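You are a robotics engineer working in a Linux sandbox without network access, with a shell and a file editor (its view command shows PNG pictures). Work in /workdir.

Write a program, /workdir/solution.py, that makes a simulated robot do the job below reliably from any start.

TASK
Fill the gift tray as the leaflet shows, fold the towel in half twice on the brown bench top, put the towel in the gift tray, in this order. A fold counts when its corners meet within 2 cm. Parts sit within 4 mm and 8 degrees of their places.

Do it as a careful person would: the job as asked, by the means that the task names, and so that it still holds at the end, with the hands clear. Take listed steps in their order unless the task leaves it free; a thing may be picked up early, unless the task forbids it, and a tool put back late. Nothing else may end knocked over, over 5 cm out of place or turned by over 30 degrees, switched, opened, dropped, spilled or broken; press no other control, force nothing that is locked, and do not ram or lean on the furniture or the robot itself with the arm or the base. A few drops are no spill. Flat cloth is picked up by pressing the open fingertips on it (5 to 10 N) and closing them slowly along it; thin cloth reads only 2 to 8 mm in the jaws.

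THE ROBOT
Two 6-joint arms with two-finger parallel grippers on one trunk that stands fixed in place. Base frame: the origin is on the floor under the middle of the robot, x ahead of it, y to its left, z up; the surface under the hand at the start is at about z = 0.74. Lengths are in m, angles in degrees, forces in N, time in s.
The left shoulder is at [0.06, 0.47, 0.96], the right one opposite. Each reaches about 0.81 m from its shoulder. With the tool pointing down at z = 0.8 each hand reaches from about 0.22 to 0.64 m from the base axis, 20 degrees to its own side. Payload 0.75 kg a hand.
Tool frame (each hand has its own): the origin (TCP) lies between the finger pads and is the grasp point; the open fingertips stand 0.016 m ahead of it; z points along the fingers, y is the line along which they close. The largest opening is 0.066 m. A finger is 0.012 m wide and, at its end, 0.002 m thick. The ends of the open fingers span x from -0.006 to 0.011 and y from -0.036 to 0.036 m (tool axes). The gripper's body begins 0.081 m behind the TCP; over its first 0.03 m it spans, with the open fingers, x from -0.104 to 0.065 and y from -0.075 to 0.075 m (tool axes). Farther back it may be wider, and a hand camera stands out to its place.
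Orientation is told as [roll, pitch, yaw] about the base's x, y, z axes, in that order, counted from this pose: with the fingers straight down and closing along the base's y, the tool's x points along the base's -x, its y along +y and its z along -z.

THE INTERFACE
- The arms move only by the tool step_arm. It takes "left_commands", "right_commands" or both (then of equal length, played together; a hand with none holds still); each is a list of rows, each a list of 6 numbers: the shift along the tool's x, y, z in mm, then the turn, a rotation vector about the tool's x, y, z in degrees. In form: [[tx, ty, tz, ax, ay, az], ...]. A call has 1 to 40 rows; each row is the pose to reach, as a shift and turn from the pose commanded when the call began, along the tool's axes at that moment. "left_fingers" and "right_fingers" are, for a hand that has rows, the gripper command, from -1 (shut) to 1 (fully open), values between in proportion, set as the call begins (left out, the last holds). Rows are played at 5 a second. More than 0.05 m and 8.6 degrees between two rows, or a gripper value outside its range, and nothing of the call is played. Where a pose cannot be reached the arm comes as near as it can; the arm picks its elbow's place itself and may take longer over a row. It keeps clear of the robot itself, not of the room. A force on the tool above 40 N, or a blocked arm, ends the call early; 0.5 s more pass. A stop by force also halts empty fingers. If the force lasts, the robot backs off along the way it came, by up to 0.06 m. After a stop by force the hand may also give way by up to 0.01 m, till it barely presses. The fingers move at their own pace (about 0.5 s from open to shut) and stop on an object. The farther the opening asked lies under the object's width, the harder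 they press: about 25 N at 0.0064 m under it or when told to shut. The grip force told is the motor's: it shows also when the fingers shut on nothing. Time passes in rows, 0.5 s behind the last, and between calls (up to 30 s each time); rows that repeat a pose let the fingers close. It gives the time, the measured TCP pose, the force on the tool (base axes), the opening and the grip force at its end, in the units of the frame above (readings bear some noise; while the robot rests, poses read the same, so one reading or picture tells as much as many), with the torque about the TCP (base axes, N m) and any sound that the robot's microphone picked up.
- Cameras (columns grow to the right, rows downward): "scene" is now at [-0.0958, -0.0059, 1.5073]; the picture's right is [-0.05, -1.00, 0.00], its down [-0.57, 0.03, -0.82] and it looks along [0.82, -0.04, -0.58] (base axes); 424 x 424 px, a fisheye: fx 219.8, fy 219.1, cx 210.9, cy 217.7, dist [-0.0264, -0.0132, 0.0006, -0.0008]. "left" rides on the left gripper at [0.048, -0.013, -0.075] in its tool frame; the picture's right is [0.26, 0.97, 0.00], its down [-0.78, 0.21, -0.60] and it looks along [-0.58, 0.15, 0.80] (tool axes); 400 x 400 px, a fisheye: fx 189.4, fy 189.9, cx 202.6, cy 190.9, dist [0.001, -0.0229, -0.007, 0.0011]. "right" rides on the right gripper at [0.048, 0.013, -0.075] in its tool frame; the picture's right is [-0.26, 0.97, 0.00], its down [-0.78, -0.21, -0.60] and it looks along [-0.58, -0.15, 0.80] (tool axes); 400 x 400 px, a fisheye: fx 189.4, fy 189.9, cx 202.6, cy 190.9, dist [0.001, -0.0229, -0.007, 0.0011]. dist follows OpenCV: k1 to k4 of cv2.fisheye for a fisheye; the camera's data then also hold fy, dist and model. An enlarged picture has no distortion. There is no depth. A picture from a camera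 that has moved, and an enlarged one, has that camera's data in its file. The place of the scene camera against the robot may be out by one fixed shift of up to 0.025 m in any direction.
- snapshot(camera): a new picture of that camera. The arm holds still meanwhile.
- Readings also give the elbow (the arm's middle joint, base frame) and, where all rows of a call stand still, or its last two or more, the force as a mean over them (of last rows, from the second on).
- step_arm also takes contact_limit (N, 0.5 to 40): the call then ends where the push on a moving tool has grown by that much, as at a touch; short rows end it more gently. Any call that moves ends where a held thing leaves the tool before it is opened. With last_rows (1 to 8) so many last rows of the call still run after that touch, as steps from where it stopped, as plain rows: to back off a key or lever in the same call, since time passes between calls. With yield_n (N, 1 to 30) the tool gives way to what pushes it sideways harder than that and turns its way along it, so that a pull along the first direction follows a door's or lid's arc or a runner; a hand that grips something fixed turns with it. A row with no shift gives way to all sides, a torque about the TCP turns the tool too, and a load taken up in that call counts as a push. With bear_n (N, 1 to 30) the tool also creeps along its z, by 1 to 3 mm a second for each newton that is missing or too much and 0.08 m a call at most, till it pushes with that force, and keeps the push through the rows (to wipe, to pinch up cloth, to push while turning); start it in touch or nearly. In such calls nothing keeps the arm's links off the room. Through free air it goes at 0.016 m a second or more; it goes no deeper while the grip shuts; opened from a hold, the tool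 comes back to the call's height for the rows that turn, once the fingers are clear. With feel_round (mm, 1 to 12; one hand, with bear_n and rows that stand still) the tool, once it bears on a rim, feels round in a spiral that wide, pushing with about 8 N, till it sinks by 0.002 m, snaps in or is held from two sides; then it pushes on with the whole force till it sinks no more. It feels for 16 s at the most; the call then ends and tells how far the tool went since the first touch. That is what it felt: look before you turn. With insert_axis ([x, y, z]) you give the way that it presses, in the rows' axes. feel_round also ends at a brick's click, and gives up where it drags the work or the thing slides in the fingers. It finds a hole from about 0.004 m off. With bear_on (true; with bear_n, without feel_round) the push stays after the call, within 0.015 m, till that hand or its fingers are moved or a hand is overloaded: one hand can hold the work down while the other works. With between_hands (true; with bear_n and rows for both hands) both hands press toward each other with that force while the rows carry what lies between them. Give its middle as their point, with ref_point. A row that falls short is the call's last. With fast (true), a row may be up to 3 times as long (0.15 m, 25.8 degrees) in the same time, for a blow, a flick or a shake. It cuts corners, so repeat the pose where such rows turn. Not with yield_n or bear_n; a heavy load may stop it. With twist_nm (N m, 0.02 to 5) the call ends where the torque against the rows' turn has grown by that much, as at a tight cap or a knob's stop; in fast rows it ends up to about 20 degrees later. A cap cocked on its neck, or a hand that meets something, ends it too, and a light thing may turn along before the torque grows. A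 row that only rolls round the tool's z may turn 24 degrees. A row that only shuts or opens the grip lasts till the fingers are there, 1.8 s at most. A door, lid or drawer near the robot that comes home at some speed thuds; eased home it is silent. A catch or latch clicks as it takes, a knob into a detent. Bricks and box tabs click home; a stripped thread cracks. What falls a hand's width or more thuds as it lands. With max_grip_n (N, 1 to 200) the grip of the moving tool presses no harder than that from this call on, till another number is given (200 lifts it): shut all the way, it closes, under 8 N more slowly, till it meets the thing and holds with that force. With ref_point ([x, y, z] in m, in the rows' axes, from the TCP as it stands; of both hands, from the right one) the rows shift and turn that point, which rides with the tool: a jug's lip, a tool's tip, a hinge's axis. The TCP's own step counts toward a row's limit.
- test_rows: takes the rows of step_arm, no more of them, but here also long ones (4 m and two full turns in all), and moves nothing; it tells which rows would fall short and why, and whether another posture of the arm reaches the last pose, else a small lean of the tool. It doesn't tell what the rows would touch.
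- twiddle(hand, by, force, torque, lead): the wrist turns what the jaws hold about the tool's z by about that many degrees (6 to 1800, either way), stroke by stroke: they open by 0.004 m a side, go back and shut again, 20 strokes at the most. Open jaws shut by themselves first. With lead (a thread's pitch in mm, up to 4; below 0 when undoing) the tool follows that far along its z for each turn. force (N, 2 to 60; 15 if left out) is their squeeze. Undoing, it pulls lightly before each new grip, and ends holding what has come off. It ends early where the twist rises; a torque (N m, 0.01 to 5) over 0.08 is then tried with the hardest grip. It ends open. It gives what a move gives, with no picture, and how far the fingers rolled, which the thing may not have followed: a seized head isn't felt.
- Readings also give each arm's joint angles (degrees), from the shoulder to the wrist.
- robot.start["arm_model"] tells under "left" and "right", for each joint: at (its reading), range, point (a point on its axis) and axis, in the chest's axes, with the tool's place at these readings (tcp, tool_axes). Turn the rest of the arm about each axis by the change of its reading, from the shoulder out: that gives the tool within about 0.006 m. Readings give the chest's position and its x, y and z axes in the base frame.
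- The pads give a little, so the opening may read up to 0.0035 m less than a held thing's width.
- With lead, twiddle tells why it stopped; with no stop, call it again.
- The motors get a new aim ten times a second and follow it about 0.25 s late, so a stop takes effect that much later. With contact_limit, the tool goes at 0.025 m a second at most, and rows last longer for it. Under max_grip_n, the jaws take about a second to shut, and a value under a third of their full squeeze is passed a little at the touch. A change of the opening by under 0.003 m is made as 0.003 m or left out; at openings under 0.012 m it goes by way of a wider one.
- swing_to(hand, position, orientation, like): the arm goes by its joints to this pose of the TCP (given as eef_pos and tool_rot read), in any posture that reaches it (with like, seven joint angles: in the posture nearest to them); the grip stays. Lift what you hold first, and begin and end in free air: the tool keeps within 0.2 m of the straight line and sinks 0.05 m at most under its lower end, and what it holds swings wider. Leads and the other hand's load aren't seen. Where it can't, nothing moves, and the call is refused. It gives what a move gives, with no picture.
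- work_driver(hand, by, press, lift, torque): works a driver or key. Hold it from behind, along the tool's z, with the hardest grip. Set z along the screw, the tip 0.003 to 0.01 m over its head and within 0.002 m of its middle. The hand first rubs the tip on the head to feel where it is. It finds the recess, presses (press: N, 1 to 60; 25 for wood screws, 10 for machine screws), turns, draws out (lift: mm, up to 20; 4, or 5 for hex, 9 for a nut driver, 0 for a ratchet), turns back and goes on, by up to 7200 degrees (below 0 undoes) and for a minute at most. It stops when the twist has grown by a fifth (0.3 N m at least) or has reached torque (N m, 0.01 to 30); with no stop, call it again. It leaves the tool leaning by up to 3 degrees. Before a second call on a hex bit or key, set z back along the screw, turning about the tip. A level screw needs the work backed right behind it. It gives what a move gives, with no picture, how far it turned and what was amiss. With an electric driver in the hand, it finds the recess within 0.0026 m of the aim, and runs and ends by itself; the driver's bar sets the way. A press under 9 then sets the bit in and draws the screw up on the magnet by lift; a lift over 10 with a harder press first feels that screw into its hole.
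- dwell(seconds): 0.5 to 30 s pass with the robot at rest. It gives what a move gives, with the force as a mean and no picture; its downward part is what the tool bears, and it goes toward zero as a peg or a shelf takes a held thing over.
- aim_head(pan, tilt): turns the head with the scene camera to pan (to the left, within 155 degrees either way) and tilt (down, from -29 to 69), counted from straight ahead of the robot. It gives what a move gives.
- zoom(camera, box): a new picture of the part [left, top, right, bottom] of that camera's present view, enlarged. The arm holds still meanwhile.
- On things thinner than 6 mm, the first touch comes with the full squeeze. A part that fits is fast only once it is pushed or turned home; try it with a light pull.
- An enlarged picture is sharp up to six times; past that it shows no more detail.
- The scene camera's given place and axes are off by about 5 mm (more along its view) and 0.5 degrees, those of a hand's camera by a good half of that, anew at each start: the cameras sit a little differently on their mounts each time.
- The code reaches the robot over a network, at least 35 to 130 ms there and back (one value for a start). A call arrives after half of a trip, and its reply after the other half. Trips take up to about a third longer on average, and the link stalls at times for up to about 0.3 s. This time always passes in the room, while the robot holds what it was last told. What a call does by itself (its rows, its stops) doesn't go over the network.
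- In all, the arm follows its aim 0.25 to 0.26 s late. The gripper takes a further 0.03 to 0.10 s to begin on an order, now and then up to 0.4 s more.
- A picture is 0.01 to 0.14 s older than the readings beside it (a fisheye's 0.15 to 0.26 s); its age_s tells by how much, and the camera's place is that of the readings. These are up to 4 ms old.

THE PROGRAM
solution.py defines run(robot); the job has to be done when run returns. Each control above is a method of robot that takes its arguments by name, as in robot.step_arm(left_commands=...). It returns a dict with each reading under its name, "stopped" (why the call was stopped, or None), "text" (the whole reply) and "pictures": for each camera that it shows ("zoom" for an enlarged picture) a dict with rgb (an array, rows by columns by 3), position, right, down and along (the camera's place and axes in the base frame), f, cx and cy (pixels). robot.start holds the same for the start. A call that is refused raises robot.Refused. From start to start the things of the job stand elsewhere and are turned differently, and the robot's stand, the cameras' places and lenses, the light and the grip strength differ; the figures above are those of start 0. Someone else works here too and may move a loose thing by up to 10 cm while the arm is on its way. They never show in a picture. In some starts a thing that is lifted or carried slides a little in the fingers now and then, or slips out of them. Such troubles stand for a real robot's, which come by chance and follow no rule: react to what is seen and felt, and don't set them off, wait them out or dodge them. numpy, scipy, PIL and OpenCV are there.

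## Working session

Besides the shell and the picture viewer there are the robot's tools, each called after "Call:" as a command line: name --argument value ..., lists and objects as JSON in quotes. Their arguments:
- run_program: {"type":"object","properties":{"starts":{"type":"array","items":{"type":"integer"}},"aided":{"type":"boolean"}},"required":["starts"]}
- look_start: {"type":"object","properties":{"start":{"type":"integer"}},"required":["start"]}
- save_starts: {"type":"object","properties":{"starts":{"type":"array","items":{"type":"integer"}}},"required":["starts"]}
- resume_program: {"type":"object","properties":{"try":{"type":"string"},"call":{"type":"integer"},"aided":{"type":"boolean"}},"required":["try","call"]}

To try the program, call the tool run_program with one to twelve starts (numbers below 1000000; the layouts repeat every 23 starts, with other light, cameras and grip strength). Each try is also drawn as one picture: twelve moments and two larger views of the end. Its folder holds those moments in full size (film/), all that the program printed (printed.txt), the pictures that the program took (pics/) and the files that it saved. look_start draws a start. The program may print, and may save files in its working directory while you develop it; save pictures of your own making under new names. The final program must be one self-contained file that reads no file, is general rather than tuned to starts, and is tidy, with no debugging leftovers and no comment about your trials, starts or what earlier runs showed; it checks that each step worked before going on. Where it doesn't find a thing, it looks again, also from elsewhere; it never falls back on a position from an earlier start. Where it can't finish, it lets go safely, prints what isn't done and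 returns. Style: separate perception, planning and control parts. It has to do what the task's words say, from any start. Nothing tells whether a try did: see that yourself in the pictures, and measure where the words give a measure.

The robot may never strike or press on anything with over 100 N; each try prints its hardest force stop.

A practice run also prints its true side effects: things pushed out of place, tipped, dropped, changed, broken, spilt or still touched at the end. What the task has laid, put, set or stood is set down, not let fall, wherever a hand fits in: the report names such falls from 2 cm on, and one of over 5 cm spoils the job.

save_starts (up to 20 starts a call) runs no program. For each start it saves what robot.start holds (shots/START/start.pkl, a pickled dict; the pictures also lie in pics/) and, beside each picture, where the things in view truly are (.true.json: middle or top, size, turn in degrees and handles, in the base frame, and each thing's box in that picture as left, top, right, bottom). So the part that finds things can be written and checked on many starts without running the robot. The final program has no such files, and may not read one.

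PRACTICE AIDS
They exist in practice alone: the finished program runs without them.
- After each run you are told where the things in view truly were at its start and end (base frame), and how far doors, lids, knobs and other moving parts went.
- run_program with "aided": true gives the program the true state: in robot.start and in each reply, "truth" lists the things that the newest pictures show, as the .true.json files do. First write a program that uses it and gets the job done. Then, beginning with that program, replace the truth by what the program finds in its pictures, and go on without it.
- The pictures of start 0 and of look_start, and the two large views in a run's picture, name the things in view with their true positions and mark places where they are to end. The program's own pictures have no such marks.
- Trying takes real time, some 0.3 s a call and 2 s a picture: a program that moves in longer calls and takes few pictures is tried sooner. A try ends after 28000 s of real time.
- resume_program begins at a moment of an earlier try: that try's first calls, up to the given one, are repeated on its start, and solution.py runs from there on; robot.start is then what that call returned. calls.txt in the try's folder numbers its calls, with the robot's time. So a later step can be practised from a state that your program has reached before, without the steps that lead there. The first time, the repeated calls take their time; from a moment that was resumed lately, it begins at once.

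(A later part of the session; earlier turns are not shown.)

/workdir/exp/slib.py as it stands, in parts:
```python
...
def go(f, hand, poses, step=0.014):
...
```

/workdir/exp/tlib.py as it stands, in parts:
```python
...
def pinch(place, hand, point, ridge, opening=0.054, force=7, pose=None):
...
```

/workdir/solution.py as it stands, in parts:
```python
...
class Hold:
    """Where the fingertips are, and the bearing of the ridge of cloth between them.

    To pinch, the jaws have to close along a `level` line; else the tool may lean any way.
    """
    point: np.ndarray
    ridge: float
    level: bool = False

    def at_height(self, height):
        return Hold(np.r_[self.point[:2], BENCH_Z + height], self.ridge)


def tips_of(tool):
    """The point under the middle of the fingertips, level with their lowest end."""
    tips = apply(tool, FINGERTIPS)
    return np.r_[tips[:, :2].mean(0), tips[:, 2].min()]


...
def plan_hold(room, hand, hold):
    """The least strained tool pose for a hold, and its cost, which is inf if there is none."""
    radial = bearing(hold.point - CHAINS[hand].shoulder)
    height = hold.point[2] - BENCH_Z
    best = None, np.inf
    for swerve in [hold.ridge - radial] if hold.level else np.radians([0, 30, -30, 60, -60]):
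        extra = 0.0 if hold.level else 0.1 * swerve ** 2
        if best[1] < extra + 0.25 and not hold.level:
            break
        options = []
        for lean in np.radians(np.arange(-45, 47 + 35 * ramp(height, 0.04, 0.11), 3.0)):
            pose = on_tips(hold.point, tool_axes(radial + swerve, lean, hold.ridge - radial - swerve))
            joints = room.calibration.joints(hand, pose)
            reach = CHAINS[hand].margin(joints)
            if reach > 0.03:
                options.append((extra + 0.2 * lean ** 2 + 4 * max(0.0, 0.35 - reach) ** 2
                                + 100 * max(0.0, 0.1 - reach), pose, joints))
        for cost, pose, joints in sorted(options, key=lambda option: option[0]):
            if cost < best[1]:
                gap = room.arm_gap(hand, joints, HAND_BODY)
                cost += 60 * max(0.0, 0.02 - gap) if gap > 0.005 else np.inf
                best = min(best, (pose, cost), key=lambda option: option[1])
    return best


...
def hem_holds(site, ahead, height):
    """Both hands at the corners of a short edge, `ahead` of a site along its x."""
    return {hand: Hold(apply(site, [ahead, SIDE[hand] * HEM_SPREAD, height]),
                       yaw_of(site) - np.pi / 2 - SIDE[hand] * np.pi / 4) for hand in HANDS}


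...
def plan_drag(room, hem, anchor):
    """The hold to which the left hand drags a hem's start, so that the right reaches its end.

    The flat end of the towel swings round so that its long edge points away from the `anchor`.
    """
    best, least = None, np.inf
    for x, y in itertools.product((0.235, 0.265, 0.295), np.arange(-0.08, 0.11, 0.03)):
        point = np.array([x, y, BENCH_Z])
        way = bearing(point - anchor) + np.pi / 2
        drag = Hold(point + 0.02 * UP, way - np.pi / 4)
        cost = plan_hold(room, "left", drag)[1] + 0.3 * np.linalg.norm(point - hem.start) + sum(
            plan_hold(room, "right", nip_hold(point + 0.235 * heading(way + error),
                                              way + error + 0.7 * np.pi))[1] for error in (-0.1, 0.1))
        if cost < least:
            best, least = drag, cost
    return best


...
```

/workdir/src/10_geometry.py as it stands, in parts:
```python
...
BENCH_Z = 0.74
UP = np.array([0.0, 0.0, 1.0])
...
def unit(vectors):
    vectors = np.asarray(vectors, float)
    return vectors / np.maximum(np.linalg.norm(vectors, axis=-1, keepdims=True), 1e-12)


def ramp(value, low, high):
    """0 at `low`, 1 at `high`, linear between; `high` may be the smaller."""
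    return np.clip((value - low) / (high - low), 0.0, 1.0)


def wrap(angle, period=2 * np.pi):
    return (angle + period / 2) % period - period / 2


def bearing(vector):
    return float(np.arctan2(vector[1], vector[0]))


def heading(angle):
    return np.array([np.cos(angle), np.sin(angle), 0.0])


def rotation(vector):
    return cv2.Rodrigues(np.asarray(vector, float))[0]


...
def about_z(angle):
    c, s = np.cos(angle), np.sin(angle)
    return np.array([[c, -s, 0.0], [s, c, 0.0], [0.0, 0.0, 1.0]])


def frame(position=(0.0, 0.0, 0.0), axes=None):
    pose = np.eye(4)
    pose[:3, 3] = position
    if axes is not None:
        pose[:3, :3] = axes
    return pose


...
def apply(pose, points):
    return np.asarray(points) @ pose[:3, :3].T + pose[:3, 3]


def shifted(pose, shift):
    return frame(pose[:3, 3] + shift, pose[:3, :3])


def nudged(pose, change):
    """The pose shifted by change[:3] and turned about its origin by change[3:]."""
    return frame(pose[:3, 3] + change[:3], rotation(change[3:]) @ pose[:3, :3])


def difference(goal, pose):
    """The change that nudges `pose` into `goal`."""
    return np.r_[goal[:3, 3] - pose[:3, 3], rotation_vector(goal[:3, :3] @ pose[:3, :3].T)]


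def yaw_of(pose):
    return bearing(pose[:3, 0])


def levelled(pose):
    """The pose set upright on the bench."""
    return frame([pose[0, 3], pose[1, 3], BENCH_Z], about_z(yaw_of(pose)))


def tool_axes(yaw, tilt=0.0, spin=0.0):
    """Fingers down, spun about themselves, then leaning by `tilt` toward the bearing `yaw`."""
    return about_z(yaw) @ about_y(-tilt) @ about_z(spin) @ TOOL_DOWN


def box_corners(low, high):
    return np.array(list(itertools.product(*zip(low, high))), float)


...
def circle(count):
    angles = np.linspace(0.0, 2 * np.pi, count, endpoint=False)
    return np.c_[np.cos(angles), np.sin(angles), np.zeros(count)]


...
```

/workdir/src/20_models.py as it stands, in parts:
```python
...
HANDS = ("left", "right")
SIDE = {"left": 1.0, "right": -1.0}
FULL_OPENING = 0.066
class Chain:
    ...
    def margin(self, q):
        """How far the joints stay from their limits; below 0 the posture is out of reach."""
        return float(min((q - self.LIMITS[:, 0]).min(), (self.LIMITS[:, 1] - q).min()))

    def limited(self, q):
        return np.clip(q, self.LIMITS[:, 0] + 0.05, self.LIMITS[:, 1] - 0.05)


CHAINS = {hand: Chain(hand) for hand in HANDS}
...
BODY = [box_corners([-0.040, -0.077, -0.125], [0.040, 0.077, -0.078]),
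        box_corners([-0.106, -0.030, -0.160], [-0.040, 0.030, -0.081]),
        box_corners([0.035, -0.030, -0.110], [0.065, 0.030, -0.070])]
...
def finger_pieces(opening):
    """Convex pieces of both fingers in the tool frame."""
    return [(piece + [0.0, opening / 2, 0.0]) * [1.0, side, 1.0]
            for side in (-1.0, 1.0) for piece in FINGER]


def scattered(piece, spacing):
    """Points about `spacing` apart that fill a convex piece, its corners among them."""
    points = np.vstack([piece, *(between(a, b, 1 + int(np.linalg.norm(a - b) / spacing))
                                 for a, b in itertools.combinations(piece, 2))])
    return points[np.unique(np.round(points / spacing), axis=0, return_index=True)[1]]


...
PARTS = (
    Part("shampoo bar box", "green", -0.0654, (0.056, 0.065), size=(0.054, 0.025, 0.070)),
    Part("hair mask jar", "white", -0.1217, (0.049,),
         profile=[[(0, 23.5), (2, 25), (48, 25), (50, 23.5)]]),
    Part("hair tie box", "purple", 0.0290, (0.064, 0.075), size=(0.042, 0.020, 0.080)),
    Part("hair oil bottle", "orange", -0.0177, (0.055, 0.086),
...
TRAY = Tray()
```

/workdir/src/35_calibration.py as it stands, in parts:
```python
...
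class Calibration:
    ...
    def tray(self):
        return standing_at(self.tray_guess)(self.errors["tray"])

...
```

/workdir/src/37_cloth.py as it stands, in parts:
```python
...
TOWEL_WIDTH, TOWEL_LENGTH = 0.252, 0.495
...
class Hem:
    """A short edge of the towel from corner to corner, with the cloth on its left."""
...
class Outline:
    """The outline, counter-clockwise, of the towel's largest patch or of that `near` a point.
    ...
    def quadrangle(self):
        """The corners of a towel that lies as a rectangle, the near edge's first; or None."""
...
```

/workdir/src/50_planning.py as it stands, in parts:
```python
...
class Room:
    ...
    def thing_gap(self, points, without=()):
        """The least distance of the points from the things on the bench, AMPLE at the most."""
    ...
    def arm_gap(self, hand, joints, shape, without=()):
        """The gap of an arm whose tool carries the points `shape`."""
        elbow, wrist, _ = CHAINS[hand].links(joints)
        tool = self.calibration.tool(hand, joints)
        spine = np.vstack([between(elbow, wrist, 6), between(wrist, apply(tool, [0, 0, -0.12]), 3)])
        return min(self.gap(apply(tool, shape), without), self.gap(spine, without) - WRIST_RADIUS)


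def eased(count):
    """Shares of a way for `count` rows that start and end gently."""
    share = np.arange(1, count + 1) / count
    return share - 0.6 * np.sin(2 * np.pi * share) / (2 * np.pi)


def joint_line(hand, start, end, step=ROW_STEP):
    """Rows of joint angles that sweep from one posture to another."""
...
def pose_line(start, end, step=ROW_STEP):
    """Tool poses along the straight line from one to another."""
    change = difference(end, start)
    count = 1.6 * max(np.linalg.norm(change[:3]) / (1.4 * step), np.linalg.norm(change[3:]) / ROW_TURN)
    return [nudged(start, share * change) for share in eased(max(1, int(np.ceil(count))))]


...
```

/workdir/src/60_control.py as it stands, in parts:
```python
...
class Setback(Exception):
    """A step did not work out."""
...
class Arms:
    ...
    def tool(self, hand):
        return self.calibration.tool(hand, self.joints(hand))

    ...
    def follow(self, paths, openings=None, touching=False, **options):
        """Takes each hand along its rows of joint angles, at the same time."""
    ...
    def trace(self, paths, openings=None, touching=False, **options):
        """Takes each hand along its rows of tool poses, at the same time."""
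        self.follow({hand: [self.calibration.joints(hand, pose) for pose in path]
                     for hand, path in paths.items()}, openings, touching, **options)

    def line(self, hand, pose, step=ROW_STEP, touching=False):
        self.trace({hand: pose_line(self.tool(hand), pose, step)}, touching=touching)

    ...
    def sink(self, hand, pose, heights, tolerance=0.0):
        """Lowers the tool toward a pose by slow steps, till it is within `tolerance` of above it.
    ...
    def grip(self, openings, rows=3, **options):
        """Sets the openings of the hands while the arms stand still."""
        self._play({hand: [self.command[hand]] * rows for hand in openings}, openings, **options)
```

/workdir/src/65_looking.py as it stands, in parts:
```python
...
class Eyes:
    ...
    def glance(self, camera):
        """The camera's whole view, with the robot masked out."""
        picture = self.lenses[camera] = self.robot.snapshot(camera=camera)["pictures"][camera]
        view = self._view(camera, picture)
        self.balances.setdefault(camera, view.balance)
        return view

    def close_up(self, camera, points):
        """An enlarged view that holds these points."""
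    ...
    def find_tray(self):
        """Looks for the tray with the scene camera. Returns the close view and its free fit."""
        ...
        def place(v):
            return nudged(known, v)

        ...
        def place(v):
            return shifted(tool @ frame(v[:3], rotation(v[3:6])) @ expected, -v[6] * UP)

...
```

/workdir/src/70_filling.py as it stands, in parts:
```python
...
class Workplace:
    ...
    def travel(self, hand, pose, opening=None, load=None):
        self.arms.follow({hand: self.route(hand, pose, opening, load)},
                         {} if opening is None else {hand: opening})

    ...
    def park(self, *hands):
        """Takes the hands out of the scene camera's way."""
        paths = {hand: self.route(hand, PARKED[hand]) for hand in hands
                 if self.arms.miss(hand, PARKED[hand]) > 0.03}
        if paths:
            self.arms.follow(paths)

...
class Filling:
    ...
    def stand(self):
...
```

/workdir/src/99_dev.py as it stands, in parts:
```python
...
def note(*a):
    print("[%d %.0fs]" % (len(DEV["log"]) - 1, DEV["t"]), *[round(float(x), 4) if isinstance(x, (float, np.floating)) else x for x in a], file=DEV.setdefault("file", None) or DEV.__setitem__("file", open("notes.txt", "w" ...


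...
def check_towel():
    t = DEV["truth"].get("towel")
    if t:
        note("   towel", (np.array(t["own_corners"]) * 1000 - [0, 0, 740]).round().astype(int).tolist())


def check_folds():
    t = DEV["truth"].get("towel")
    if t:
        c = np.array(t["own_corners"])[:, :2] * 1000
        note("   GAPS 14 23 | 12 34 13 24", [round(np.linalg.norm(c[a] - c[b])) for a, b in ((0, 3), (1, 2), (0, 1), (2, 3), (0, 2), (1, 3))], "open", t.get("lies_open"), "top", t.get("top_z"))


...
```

```bash
cd /workdir; cp -r src /tmp/src_old; cat > src/55_cloth_plans.py <<'EOF'


# ======================================================================================
# Planning: holding and carrying cloth
# ======================================================================================

FINGERTIPS = np.array([[0.010, 0.0, 0.016], [-0.004, 0.0, 0.018]])
HAND_BODY = np.vstack([scattered(piece, 0.022) for piece in BODY + finger_pieces(0.04)[1::2]])


@dataclass
class Hold:
    """Where the fingertips are, and the bearing of the ridge of cloth between them.

    The fingers `slant` toward the left of the ridge, which makes the left one the higher.
    To get within reach the tool may lean on top of that; if `strict`, only along the ridge.
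    """
    point: np.ndarray
    ridge: float
    slant: float = 0.0
    strict: bool = False

    def moved(self, shift):
        return dataclasses.replace(self, point=self.point + shift)

    def flipped(self, flip=True):
        """The same hold with the hand turned half round."""
        return dataclasses.replace(self, ridge=self.ridge + np.pi, slant=-self.slant) if flip else self


@dataclass
class Pinch:
    """A way to take a corner: one finger comes down `depth` inside it, the other outside."""
    depth: float
    opening: float
    thickness: float
    rise: float

    def hold(self, corner, inward, flip=False):
        return Hold(corner + (self.depth - self.opening / 2) * heading(inward) + self.rise / 2 * UP,
                    inward - np.pi / 2, np.arcsin(self.rise / self.opening), True).flipped(flip)


ONE_LAYER = Pinch(depth=0.034, opening=0.046, thickness=0.0, rise=0.0032)
TWO_LAYERS = Pinch(depth=0.040, opening=0.054, thickness=0.006, rise=0.0038)
FOUR_LAYERS = Pinch(depth=0.050, opening=0.066, thickness=0.008, rise=0.0135)


def tips_of(tool):
    """The point under the middle of the fingertips, level with their lowest end."""
    tips = apply(tool, FINGERTIPS)
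    return np.r_[tips[:, :2].mean(0), tips[:, 2].min()]


def on_tips(point, axes):
    return frame(point - tips_of(frame(axes=axes)), axes)


def body_gap(room, hand, joints):
    """The gap of an arm that holds cloth; the robot wants extra room over its own stand."""
    x, _, z = apply(room.calibration.tool(hand, joints), HAND_BODY).T
    return min(room.arm_gap(hand, joints, HAND_BODY), np.maximum(x - 0.185, z - 0.83).min())


def plan_hold(room, hand, hold):
    """The least strained tool pose for a hold, and its cost, which is inf if there is none."""
    radial = bearing(hold.point - CHAINS[hand].shoulder)
    height = hold.point[2] - BENCH_Z
    slanting = rotation(hold.slant * heading(hold.ridge))
    best = None, np.inf
    for swerve in [hold.ridge - radial] if hold.strict else np.radians([0, 30, -30, 60, -60, 90]):
        extra = 0.0 if hold.strict else 0.05 * swerve ** 2
        if best[1] < extra + 0.25:
            break
        options = []
        for lean in np.radians(np.arange(-45, 47 + 35 * ramp(height, 0.04, 0.11), 3.0)):
            pose = on_tips(hold.point, slanting @ tool_axes(radial + swerve, lean,
                                                            hold.ridge - radial - swerve))
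            joints = room.calibration.joints(hand, pose)
            reach = CHAINS[hand].margin(joints)
            if reach > 0.03:
                options.append((extra + 0.2 * lean ** 2 + 4 * max(0.0, 0.35 - reach) ** 2
                                + 30 * max(0.0, 0.1 - reach), pose, joints))
        for cost, pose, joints in sorted(options, key=lambda option: option[0]):
            if cost < best[1]:
                gap = body_gap(room, hand, joints)
                cost += 60 * max(0.0, 0.02 - gap) if gap > 0.005 else np.inf
                best = min(best, (pose, cost), key=lambda option: option[1])
    return best


def holds_cost(room, *keys):
    """The summed cost of keys, each of which gives a hold for one hand or both."""
    cost = 0.0
    for hand, hold in itertools.chain(*(key.items() for key in keys)):
        cost += plan_hold(room, hand, hold)[1] if cost < np.inf else 0.0
    return cost


def plan_sweep(room, tools, keys, step):
    """For each hand, rows of joint angles from its tool pose through its holds, or None.

    The hands pass their holds at the same moments. Between two holds a tool goes straight,
    unless that is out of reach; then the arm goes by its joints.
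    """
    ways = {hand: [tools[hand], *(plan_hold(room, hand, key[hand])[0] for key in keys)]
            for hand in keys[0]}
    if any(pose is None for way in ways.values() for pose in way):
        return None
    moves = np.array([[difference(b, a) for a, b in itertools.pairwise(way)] for way in ways.values()])
    marks = np.r_[0.0, np.cumsum((np.linalg.norm(moves[..., :3], axis=2) + 1e-6
                                  + 0.15 * np.linalg.norm(moves[..., 3:], axis=2)).max(0))]
    stations = np.interp(eased(int(marks[-1] / step) + 2) * marks[-1], marks, np.arange(len(marks)))
    paths = {hand: [] for hand in ways}
    for (hand, way), index in itertools.product(ways.items(), range(len(keys))):
        shares = stations[(stations > index) & (stations <= index + 1)] - index
        change = difference(way[index + 1], way[index])
        start, end = (room.calibration.joints(hand, pose) for pose in way[index:index + 2])
        rows = [room.calibration.joints(hand, nudged(way[index], share * change)) for share in shares]
        if (min(map(CHAINS[hand].margin, [end, *rows])) < 0.02
                or np.abs(np.diff([start, *rows, end], axis=0)).max() > 0.5):
            rows = [start + share * (end - start) for share in shares]
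        paths[hand] += rows
    return paths


# ======================================================================================
# Planning: the two folds and the way into the tray
# ======================================================================================

HEM_SPREAD, SQUARE_DEPTH = 0.110, 0.246

# The first fold, as (ahead, height) of the hands from where the lower short edge is laid:
# the towel hangs, half of it is laid down, and the other half is brought back over it.
HANGING = (-0.03, 0.515)
LAYING = ((0.0, 0.49), (0.06, 0.455), (0.16, 0.345), (0.26, 0.229))
RETURNING = ((0.16, 0.19), (0.095, 0.12), (0.05, 0.06), (0.026, 0.018))

# The second fold pushes the inner layer out, so the first lays that layer this much aside.
HEAD_START = 0.010

# The second fold, as (aside, height, turn, slant) from the square's near right corner.
RAISING = ((0.214, 0.05, -35, 0), (0.181, 0.085, -18, 0), (0.136, 0.10, 0, 0))
LOWERING = ((0.094, 0.08, 15, 10), (0.06, 0.055, 25, 20), (0.039, 0.03, 28, 25))
NEAR_NIP, FAR_NIP = np.radians(-33.0), np.radians(-135.0)

# The packet trails from a point near its loose corners, a little askew of its long sides.
# It is pulled in over the tray's end wall, as (short of the goal, height, slant).
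GRIP_INSET, TRAILING = np.array([0.043, 0.044, 0.0]), np.radians(14.0)
CARRYING_HEIGHT = 0.39
ENTERING = ((0.30, CARRYING_HEIGHT, -20), (0.30, 0.26, -35), (0.29, 0.225, -35), (0.25, 0.21, -35),
            (0.19, 0.185, -30), (0.12, 0.135, -20), (0.06, 0.085, -10), (-0.005, 0.05, 0),
            (0.0, 0.015, 5))


def hem_holds(site, ahead, height):
    """Both hands at the corners of a short edge, `ahead` of a site along its x."""
    return {hand: Hold(apply(site, [ahead, SIDE[hand] * HEM_SPREAD, height]),
                       yaw_of(site) - np.pi / 2 - SIDE[hand] * np.pi / 4) for hand in HANDS}


def side_holds(corner, aside, height, turn, slant):
    """Both hands on the square's left side, which is `aside` of its near right corner."""
    yaw, turn = yaw_of(corner), np.radians(turn)
    return {"right": Hold(apply(corner, [0.033, aside, height]), yaw - turn, np.radians(slant)),
            "left": Hold(apply(corner, [0.231, aside + 0.008, height]), yaw + turn)}


def trailing_hold(point, tail, flip, short, height, slant):
    """The hold on a packet that trails toward the bearing `tail`, `short` of a point."""
    return {"right": Hold(point + short * heading(tail) + height * UP, tail - np.pi / 2,
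                          np.radians(slant)).flipped(flip)}


def scoop_line(corner):
    """Where and toward which bearing the fingers get under a packet's near right corner."""
    tail = yaw_of(corner) + TRAILING
    return apply(corner, GRIP_INSET) - FOUR_LAYERS.depth * heading(tail), tail


def square_cost(room, site):
    """The cost of finishing both folds once the towel's lower edge lies at this site."""
    yaw, half = yaw_of(site), TOWEL_WIDTH / 2
    cloth = apply(site, list(itertools.product(np.linspace(0, 0.26, 9),
                                               np.linspace(-half - HEAD_START, half, 9), [0.01])))
    near, far = apply(site, [[0.0, half, 0.0], [SQUARE_DEPTH - 0.015, half + 0.015, 0.0]])
    corner = site @ frame([0.0, -half, 0.0])
    return (60 * max(0.0, 0.03 - room.thing_gap(cloth)) + 60 * max(0.0, room.bench_edge + 0.025 - near[0])
            + holds_cost(room, {"right": TWO_LAYERS.hold(near, yaw + NEAR_NIP, True),
                                "left": TWO_LAYERS.hold(far, yaw + FAR_NIP, True)},
                         side_holds(corner, *LOWERING[-1]), hem_holds(site, *RETURNING[-1]))
            + min(plan_hold(room, "right", FOUR_LAYERS.hold(*scoop_line(corner), flip))[1]
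                  for flip in (False, True)))


def plan_site(room):
    """Where the towel's lower edge is best laid, given that it may land a little off; or None."""
    best, least = None, np.inf
    for turn, y, x in itertools.product(np.radians([18, 26, 10]), (0.04, 0.06, 0.02), (0.0, 0.02)):
        x += max(0.30, room.bench_edge + 0.03) + np.sin(turn) * TOWEL_WIDTH / 2
        site = frame([x, y, BENCH_Z], about_z(turn))
        cost = holds_cost(room, hem_holds(site, LAYING[-1][0] - 0.03, LAYING[-1][1]))
        for error in (0.01, -0.01):
            if cost < least:
                cost += square_cost(room, nudged(site, [0.0, error, 0.0, 0.0, 0.0, -4 * error])) / 2
        if cost < least:
            best, least = site, cost
    return best


def plan_drag(room, hem, anchor):
    """The hold to which the left hand drags a hem's start, so that the right reaches its end.

    The flat end of the towel swings round so that its long edge points away from the `anchor`.
    """
    best, least = None, np.inf
    for x, y in itertools.product((0.235, 0.265, 0.295), np.arange(-0.08, 0.11, 0.03)):
        point = np.array([x, y, BENCH_Z])
        way = bearing(point - anchor) + np.pi / 2
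        drag = Hold(point + 0.02 * UP, way - np.pi / 4)
        cost = plan_hold(room, "left", drag)[1] + 0.3 * np.linalg.norm(point - hem.start) + sum(
            plan_hold(room, "right", ONE_LAYER.hold(point + 0.235 * heading(way + error),
                                                    way + error + 0.7 * np.pi))[1]
            for error in (-0.1, 0.1))
        if cost < least:
            best, least = drag, cost
    return best


@dataclass
class Entry:
    """A way into the tray: the grip ends at `goal`, and the packet trails toward `tail`."""
    goal: np.ndarray
    tail: float
    flip: bool

    def key(self, short, height, slant):
        return trailing_hold(self.goal, self.tail, self.flip, short, height, slant)


def plan_entry(room, corner):
    """The best way to take the packet with this near right corner into the tray, or None."""
    best, least = None, np.inf
    for flip, end in itertools.product((False, True), (-1, 1)):
        bay = levelled(room.poses[TRAY] @ frame(TRAY.BAY, about_z(end * np.pi / 2)))
        entry = Entry(apply(bay, GRIP_INSET - [0.128, 0.066, 0.0]), yaw_of(bay) + TRAILING, flip)
        hanging = entry.goal + ENTERING[0][0] * heading(entry.tail) + np.vstack(
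            [0.05 * circle(8) + height * UP for height in (0.07, 0.15, 0.22)])
        cost = 100 * max(0.0, 0.02 - room.gap(hanging, [TRAY, *PARTS])) + holds_cost(
            room, {"right": FOUR_LAYERS.hold(*scoop_line(corner), flip)},
            *(entry.key(*key) for key in ENTERING))
        if cost < least:
            best, least = entry, cost
    return best
EOF
cat > src/62_cloth_hands.py <<'EOF'


class ClothHands:
    """Pinches cloth up, carries it and lets it go."""

    PRESSED_STACK, SCOOP_OPENINGS = 0.0105, (0.05, 0.036, 0.022)

    def __init__(self, place):
        self.place, self.room, self.arms = place, place.room, place.arms

    def tips(self, hand):
        return tips_of(self.arms.tool(hand))

    def holds(self, hand):
        return 0.0012 < self.arms.opening(hand) < 0.03

    def pose(self, hand, hold):
        pose = plan_hold(self.room, hand, hold)[0]
        if pose is None:
            raise Setback(f"the {hand} hand does not reach the towel")
        return pose

    def hover(self, hand, hold, opening, height):
        """Brings the open hand over a hold, leaning further if that is too high for it."""
        pose = shifted(self.pose(hand, hold), height * UP)
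        if self.room.reach(hand, pose) < 0.05:
            pose = self.pose(hand, hold.moved(height * UP))
        self.place.travel(hand, pose, opening)

    def _pressing(self, hand):
        return {"bear_n": 6.5, "insert_axis": (self.arms.tool(hand)[:3, :3].T @ -UP).tolist()}

    def press(self, hand, hold, pinch):
        """Presses the open fingertips on the cloth and the bench."""
        pose = self.pose(hand, hold)
        across = heading(hold.ridge + np.pi / 2)
        aim = shifted(pose, 0.002 * unit((CHAINS[hand].shoulder - hold.point) * [1.0, 1.0, 0.0]))
        self.arms.sink(hand, aim, (0.04 + pinch.thickness,))
        for attempt in range(3):
            self.arms.sink(hand, aim, (0.022 + pinch.thickness, 0.007 + pinch.thickness / 2))
            self.arms.grip({hand: pinch.opening}, 7, **self._pressing(hand))
            drift = (self.arms.tool(hand) - pose)[:3, 3] @ across
            note("  pressed", hand, 1000 * drift, 1000 * (self.tips(hand) - hold.point), "tilt", np.degrees(np.arccos(-pose[2, 2])), "reach", np.degrees(self.room.reach(hand, pose)))
            if abs(drift) < 0.006 or attempt == 2:
                break
            self.arms.line(hand, shifted(self.arms.tool(hand), 0.03 * UP), 0.015)
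            aim = shifted(aim, -0.8 * drift * across)

    def scoop(self, hand, hold, pinch):
        """Slides the outer finger under a stack, which the inner one keeps pinned."""
        side, axes = np.sign(hold.slant), self.arms.tool(hand)[:3, :3]
        inward = side * heading(hold.ridge + np.pi / 2)
        pin = self.tips(hand) + pinch.opening / 2 * np.cos(hold.slant) * inward
        for opening in self.SCOOP_OPENINGS:
            slant = side * np.arcsin(self.PRESSED_STACK / opening)
            point = pin - opening / 2 * np.cos(slant) * inward
            point[2] = self.tips(hand)[2]
            path = pose_line(self.arms.tool(hand), on_tips(
                point, rotation((slant - hold.slant) * heading(hold.ridge)) @ axes), 0.01)
            self.arms.trace({hand: path + path[-1:] * 4}, {hand: opening}, True, **self._pressing(hand))

    def shut(self, hand):
        """Shuts the pressing fingers along the cloth, and lifts them a little."""
        self.arms.grip({hand: 0.0}, 7, max_grip_n=40, **self._pressing(hand))
        note("  pinched", hand, self.arms.opening(hand))
        self.shift({hand: 0.012 * UP}, 0.008)
        if not self.holds(hand):
            raise Setback(f"the {hand} hand did not get hold of the towel")

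    def sweep(self, keys, step=0.015):
        """Takes the hands through their holds."""
        paths = plan_sweep(self.room, {hand: self.arms.tool(hand) for hand in keys[0]}, keys, step)
        if paths is None:
            raise Setback("the hands cannot take the towel that way")
        self.arms.follow(paths)
        note("  at", [(round(np.degrees(min(map(CHAINS[h].margin, paths[h])))), self.arms.opening(h), (1000 * (self.tips(h) - [0, 0, BENCH_Z])).round().astype(int).tolist()) for h in paths])

    def carry(self, keys, step=0.015):
        self.sweep(keys, step)
        if not all(map(self.holds, keys[0])):
            raise Setback("the towel slipped from the fingers")

    def shift(self, shifts, step):
        paths = {hand: pose_line(self.arms.tool(hand), shifted(self.arms.tool(hand), shift), step)
                 for hand, shift in shifts.items()}
        self.arms.follow({hand: [CHAINS[hand].limited(self.room.calibration.joints(hand, pose))
                                 for pose in path] for hand, path in paths.items()})

    def let_go(self, key, opening, outward):
        """Opens the hands at their holds and draws them off, so that the corners fall outward."""
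        self.arms.grip(dict.fromkeys(key, opening), 4)
        self.sweep([{hand: hold.moved(outward[hand] + lift * UP) for hand, hold in key.items()}
                    for lift in (0.014, 0.09)], 0.009)
EOF
cat > src/75_folding.py <<'EOF'


# ======================================================================================
# The job: folding the towel and laying it in the tray
# ======================================================================================

class Folding:
    """Folds the towel in half twice and lays it in the tray."""

    def __init__(self, place):
        self.place, self.room, self.arms, self.eyes = place, place.room, place.arms, place.eyes
        self.hands = ClothHands(place)

    def outline(self, around=None, height=0.004):
        """The towel's outline in a close view of these points, or of wherever it is."""
        if around is None:
            around = Outline(self.eyes.glance("scene")).points
        bounds = box_corners(np.min(around, axis=0) - [0.05, 0.05, 0.0],
                             np.max(around, axis=0) + [0.05, 0.05, 0.02])
        outline = Outline(self.eyes.close_up("scene", bounds), height)
        check_towel()
        return outline

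    def hem_at(self, site):
        """The site of the short edge that lies about at this one, or None."""
        around = apply(site, box_corners([-0.04, -0.17, 0.0], [0.15, 0.17, 0.0]))
        hems = [hem for hem in self.outline(around).hems()
                if np.linalg.norm(hem.middle - site[:3, 3]) < 0.12
                and abs(wrap(hem.facing - yaw_of(site))) < 0.6]
        note("hem", [(h.start[:2] * 1000, h.end[:2] * 1000, round(h.length, 3), round(np.degrees(h.facing))) for h in hems])
        return hems[0].site if hems else None

    def corner_near(self, camera, point, inward, doubt, height=0.004):
        """The corner that a camera sees within `doubt` of a point."""
        view = (self.eyes.close_up(camera, point + 0.1 * circle(4)) if camera == "scene"
                else self.eyes.glance(camera))
        corners = Outline(view, height, point).corners()
        note("corner", camera, point[:2] * 1000, round(np.degrees(inward)), [(c.point[:2] * 1000, round(np.degrees(c.inward)), round(np.degrees(c.skew))) for c in corners])
        check_towel()
        corners = [corner for corner in corners if np.linalg.norm(corner.point - point) < doubt
                   and abs(wrap(corner.inward - inward)) < 0.8]
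        if not corners:
            raise Setback("the towel's corner is not where it should be")
        return min(corners, key=lambda corner: np.linalg.norm(corner.point - point))

    def nip(self, hand, point, inward, pinch, flip=False):
        """Takes the corner that lies about at a point."""
        self.hands.hover(hand, pinch.hold(point, inward, flip), pinch.opening, 0.07)
        corner = self.corner_near(hand, point, inward, 0.03, 0.004 + 0.6 * pinch.thickness)
        self.hands.press(hand, pinch.hold(corner.point, inward, flip), pinch)
        self.hands.shut(hand)

    def take_hem(self, outline):
        """Takes a short edge by both its corners."""
        hems = outline.hems()
        note("hems", [(h.start[:2] * 1000, h.end[:2] * 1000, round(h.length, 3), round(np.degrees(h.facing))) for h in hems])
        if not hems:
            raise Setback("no short edge of the towel lies open")
        hem = hems[0]
        drag = plan_drag(self.room, hem, hem.start + 0.25 * heading(hem.facing))
        self.nip("left", hem.start, hem.facing - np.pi / 4, ONE_LAYER)
        self.hands.carry([{"left": drag}], 0.012)
        way = drag.ridge + np.pi / 4
        point, inward = drag.point - 0.02 * UP + 0.235 * heading(way), way + 0.7 * np.pi
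        self.hands.hover("right", ONE_LAYER.hold(point, inward), ONE_LAYER.opening, 0.13)
        corner = self.corner_near("right", point, inward, 0.1)
        self.nip("right", corner.point, corner.inward, ONE_LAYER)

    def hang(self, site):
        """Lifts the towel by its short edge till it hangs free over the site."""
        start = levelled(Hem(*map(self.hands.tips, HANDS)).site)
        change = difference(site, start)
        keys = [hem_holds(nudged(start, share * change + [0, aside, 0, 0, 0, 0]), 0.0, height)
                for share, aside, height in ((0.0, 0.03, 0.12), (0.25, 0.05, 0.25), (0.6, 0.04, 0.38))]
        self.hands.carry([*keys, hem_holds(site, *HANGING)], 0.018)

    def lay_half(self, site):
        """Lays the lower half of the towel on the bench. Returns the site of its edge."""
        aim = site @ frame([-0.03, -0.015, 0.0])
        self.hang(aim)
        for attempt in range(3):
            self.hands.carry([hem_holds(aim, *key) for key in LAYING])
            landed = self.hem_at(site)
            cost = np.inf if landed is None else square_cost(self.room, landed)
            note("site", site[:2, 3] * 1000, np.degrees(yaw_of(site)), "cost", cost, square_cost(self.room, site))
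            if cost < square_cost(self.room, site) + 1.5 * 2 ** attempt:
                return landed
            before = aim
            if landed is not None:
                aim = nudged(aim, 0.8 * difference(site, landed))
            self.hands.carry([hem_holds(before, *LAYING[2]), hem_holds(before, *LAYING[1]),
                              hem_holds(aim, *HANGING)])
        raise Setback("the towel's lower edge does not come to lie where it can be folded")

    def fold_once(self, outline):
        site = plan_site(self.room)
        self.take_hem(outline)
        site = self.lay_half(site)
        self.hands.carry([hem_holds(site @ frame([0.0, -HEAD_START, 0.0]), *key) for key in RETURNING[:2]])
        seen = self.hem_at(site)
        site = (site if seen is None else seen) @ frame([0.0, -HEAD_START, 0.0])
        self.hands.carry([hem_holds(site, *key) for key in RETURNING[2:]], 0.012)
        self.hands.let_go(hem_holds(site, *RETURNING[-1]), 0.016,
                          {hand: 0.03 * unit(site[:3, :2] @ [-1.0, SIDE[hand]]) for hand in HANDS})

    def fold_again(self, square):
        """Brings the square's left side over to its right side."""
        yaw = bearing(square[2:].mean(0) - square[:2].mean(0))
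        drift = -0.025 * heading(yaw + NEAR_NIP)
        self.nip("right", square[0], yaw + NEAR_NIP, TWO_LAYERS, True)
        self.hands.shift({"right": 0.016 * heading(yaw - 0.4)}, 0.01)
        self.nip("left", square[3] + drift, yaw + FAR_NIP, TWO_LAYERS, True)
        corner = frame(square[1] + 0.02 * heading(yaw + np.pi / 2), about_z(yaw))
        self.hands.carry([side_holds(corner, *key) for key in RAISING], 0.012)
        corner[:3, 3] = self.corner_near("scene", corner[:3, 3], yaw + np.pi / 4, 0.05, 0.008).point
        self.hands.carry([side_holds(corner, *key) for key in LOWERING], 0.012)
        self.hands.let_go(side_holds(corner, *LOWERING[-1]), 0.018,
                          {"right": -0.03 * heading(yaw + 0.95), "left": 0.02 * heading(yaw - 0.95)})

    def deliver(self, packet):
        """Takes the packet by its loose corners and pulls it into the tray over an end wall."""
        yaw = bearing(packet[2:].mean(0) - packet[:2].mean(0))
        corner = frame(packet[1], about_z(yaw))
        self.eyes.find_tray()
        entry = plan_entry(self.room, corner)
        if entry is None:
            raise Setback("the right hand cannot take the towel into the tray")
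        note("entry", entry.goal[:2] * 1000, np.degrees(entry.tail), entry.flip)
        self.hands.hover("right", FOUR_LAYERS.hold(*scoop_line(corner), entry.flip), FULL_OPENING, 0.08)
        corner[:3, 3] = self.corner_near("right", packet[1], yaw + np.pi / 4, 0.03, 0.009).point
        start, tail = scoop_line(corner)
        hold = FOUR_LAYERS.hold(start, tail, entry.flip)
        self.hands.press("right", hold, FOUR_LAYERS)
        self.hands.scoop("right", hold, FOUR_LAYERS)
        self.hands.shut("right")
        self.hands.carry([trailing_hold(start, tail, entry.flip, *key) for key in (
            (0.055, 0.05, 25), (0.08, 0.14, 25), (0.10, 0.28, 15), (0.08, CARRYING_HEIGHT, 0))])
        self.arms.follow({"right": joint_line("right", self.arms.joints("right"), self.room.calibration.joints(
            "right", self.hands.pose("right", entry.key(*ENTERING[0])["right"])), 0.015)})
        self.hands.carry([entry.key(*key) for key in ENTERING[1:2]])
        self.eyes.close_up("scene", self.eyes.around(TRAY, 0.05))
        self.hands.carry([entry.key(*key) for key in ENTERING[2:]], 0.014)
        self.hands.let_go(entry.key(*ENTERING[-1]), 0.03, {"right": -0.025 * heading(entry.tail)})

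    def shape(self, height):
        self.place.park(*HANDS)
        corners = self.outline(height=height).quadrangle()
        note("SHAPE", corners[:, :2].ravel() * 1000, np.linalg.norm(corners - np.roll(corners, -1, axis=0), axis=1) * 1000)
        check_folds()
        return corners

    def run(self):
        self.place.park(*HANDS)
        self.fold_once(self.outline())
        self.fold_again(self.shape(0.008))
        self.deliver(self.shape(0.012))
        self.shape(0.016)
EOF
grep -n "bench_edge" src/*.py | grep -v "98_\|55_" | cut -c1-150; grep -n "def find_tray" -A32 src/65_looking.py
```

```text
src/30_perception.py:275:def spot_bench_edge(view):
src/65_looking.py:14:        self.bench_edge = 0.2
src/65_looking.py:61:        spots = np.array(list(itertools.product(np.arange(self.bench_edge, 0.86, spacing),
src/65_looking.py:75:                     & (spots[:, 0] > self.bench_edge + 0.055)]
src/70_filling.py:111:        self.eyes.bench_edge, leaflet = spot_bench_edge(view), spot_leaflet(view)
src/99_dev.py:114:    place.eyes.bench_edge = spot_bench_edge(place.eyes.glance("scene"))
77:    def find_tray(self):
78-        """Looks for the tray with the scene camera. Returns the close view and its free fit."""
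79-        for _ in range(3):
80-            guess = spot_tray(self.past_parts(self.glance("scene")))
81-            if guess is not None:
82-                self.room.poses[TRAY] = guess
83-                view = self.past_parts(self.close_up("scene", self.around(TRAY, 0.02)))
84-                fit = sight_tray([view], guess, 0.015, 0.015)
85-                if fit is not None:
86-                    self.room.poses[TRAY] = fit_pose([view], TRAY, standing_at(levelled(fit.pose)),
87-                                                     [0.01, 0.01, 0.03]).pose
88-                    return view, fit
89-        raise Setback("the gift tray is not to be seen")
90-
91-    def follow_tray(self, view):
92-        """The tray's pose as a view shows it near its known place, or None."""
93-        known = self.room.poses[TRAY]
94-        fit = fit_pose([self.past_parts(view)], TRAY, lambda v: nudged(known, v),
95-                       [0.006, 0.006, 0.002, 0.005, 0.005, 0.02], reaches=(8, 5, 3, 2.5, 2.5))
96-        note("tray", fit.matched, fit.expected, 1000 * fit.values)
97-        if fit.support < 0.5 or fit.matched < 40:
98-            return None
99-        self.room.poses[TRAY] = levelled(fit.pose)
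100-        return fit.pose
101-
102-    def find_parts(self, view, parts, spots):
103-        """Looks for parts that stand at any of the spots. Returns those that it does not find."""
104-        for part in parts:
105-            self.room.poses.pop(part, None)
106-        missing, seen = list(parts), view
107-        while missing:
108-            fits = {part: fit for part in missing if (fit := spot_standing(seen, part, spots))}
109-            if not fits:
```

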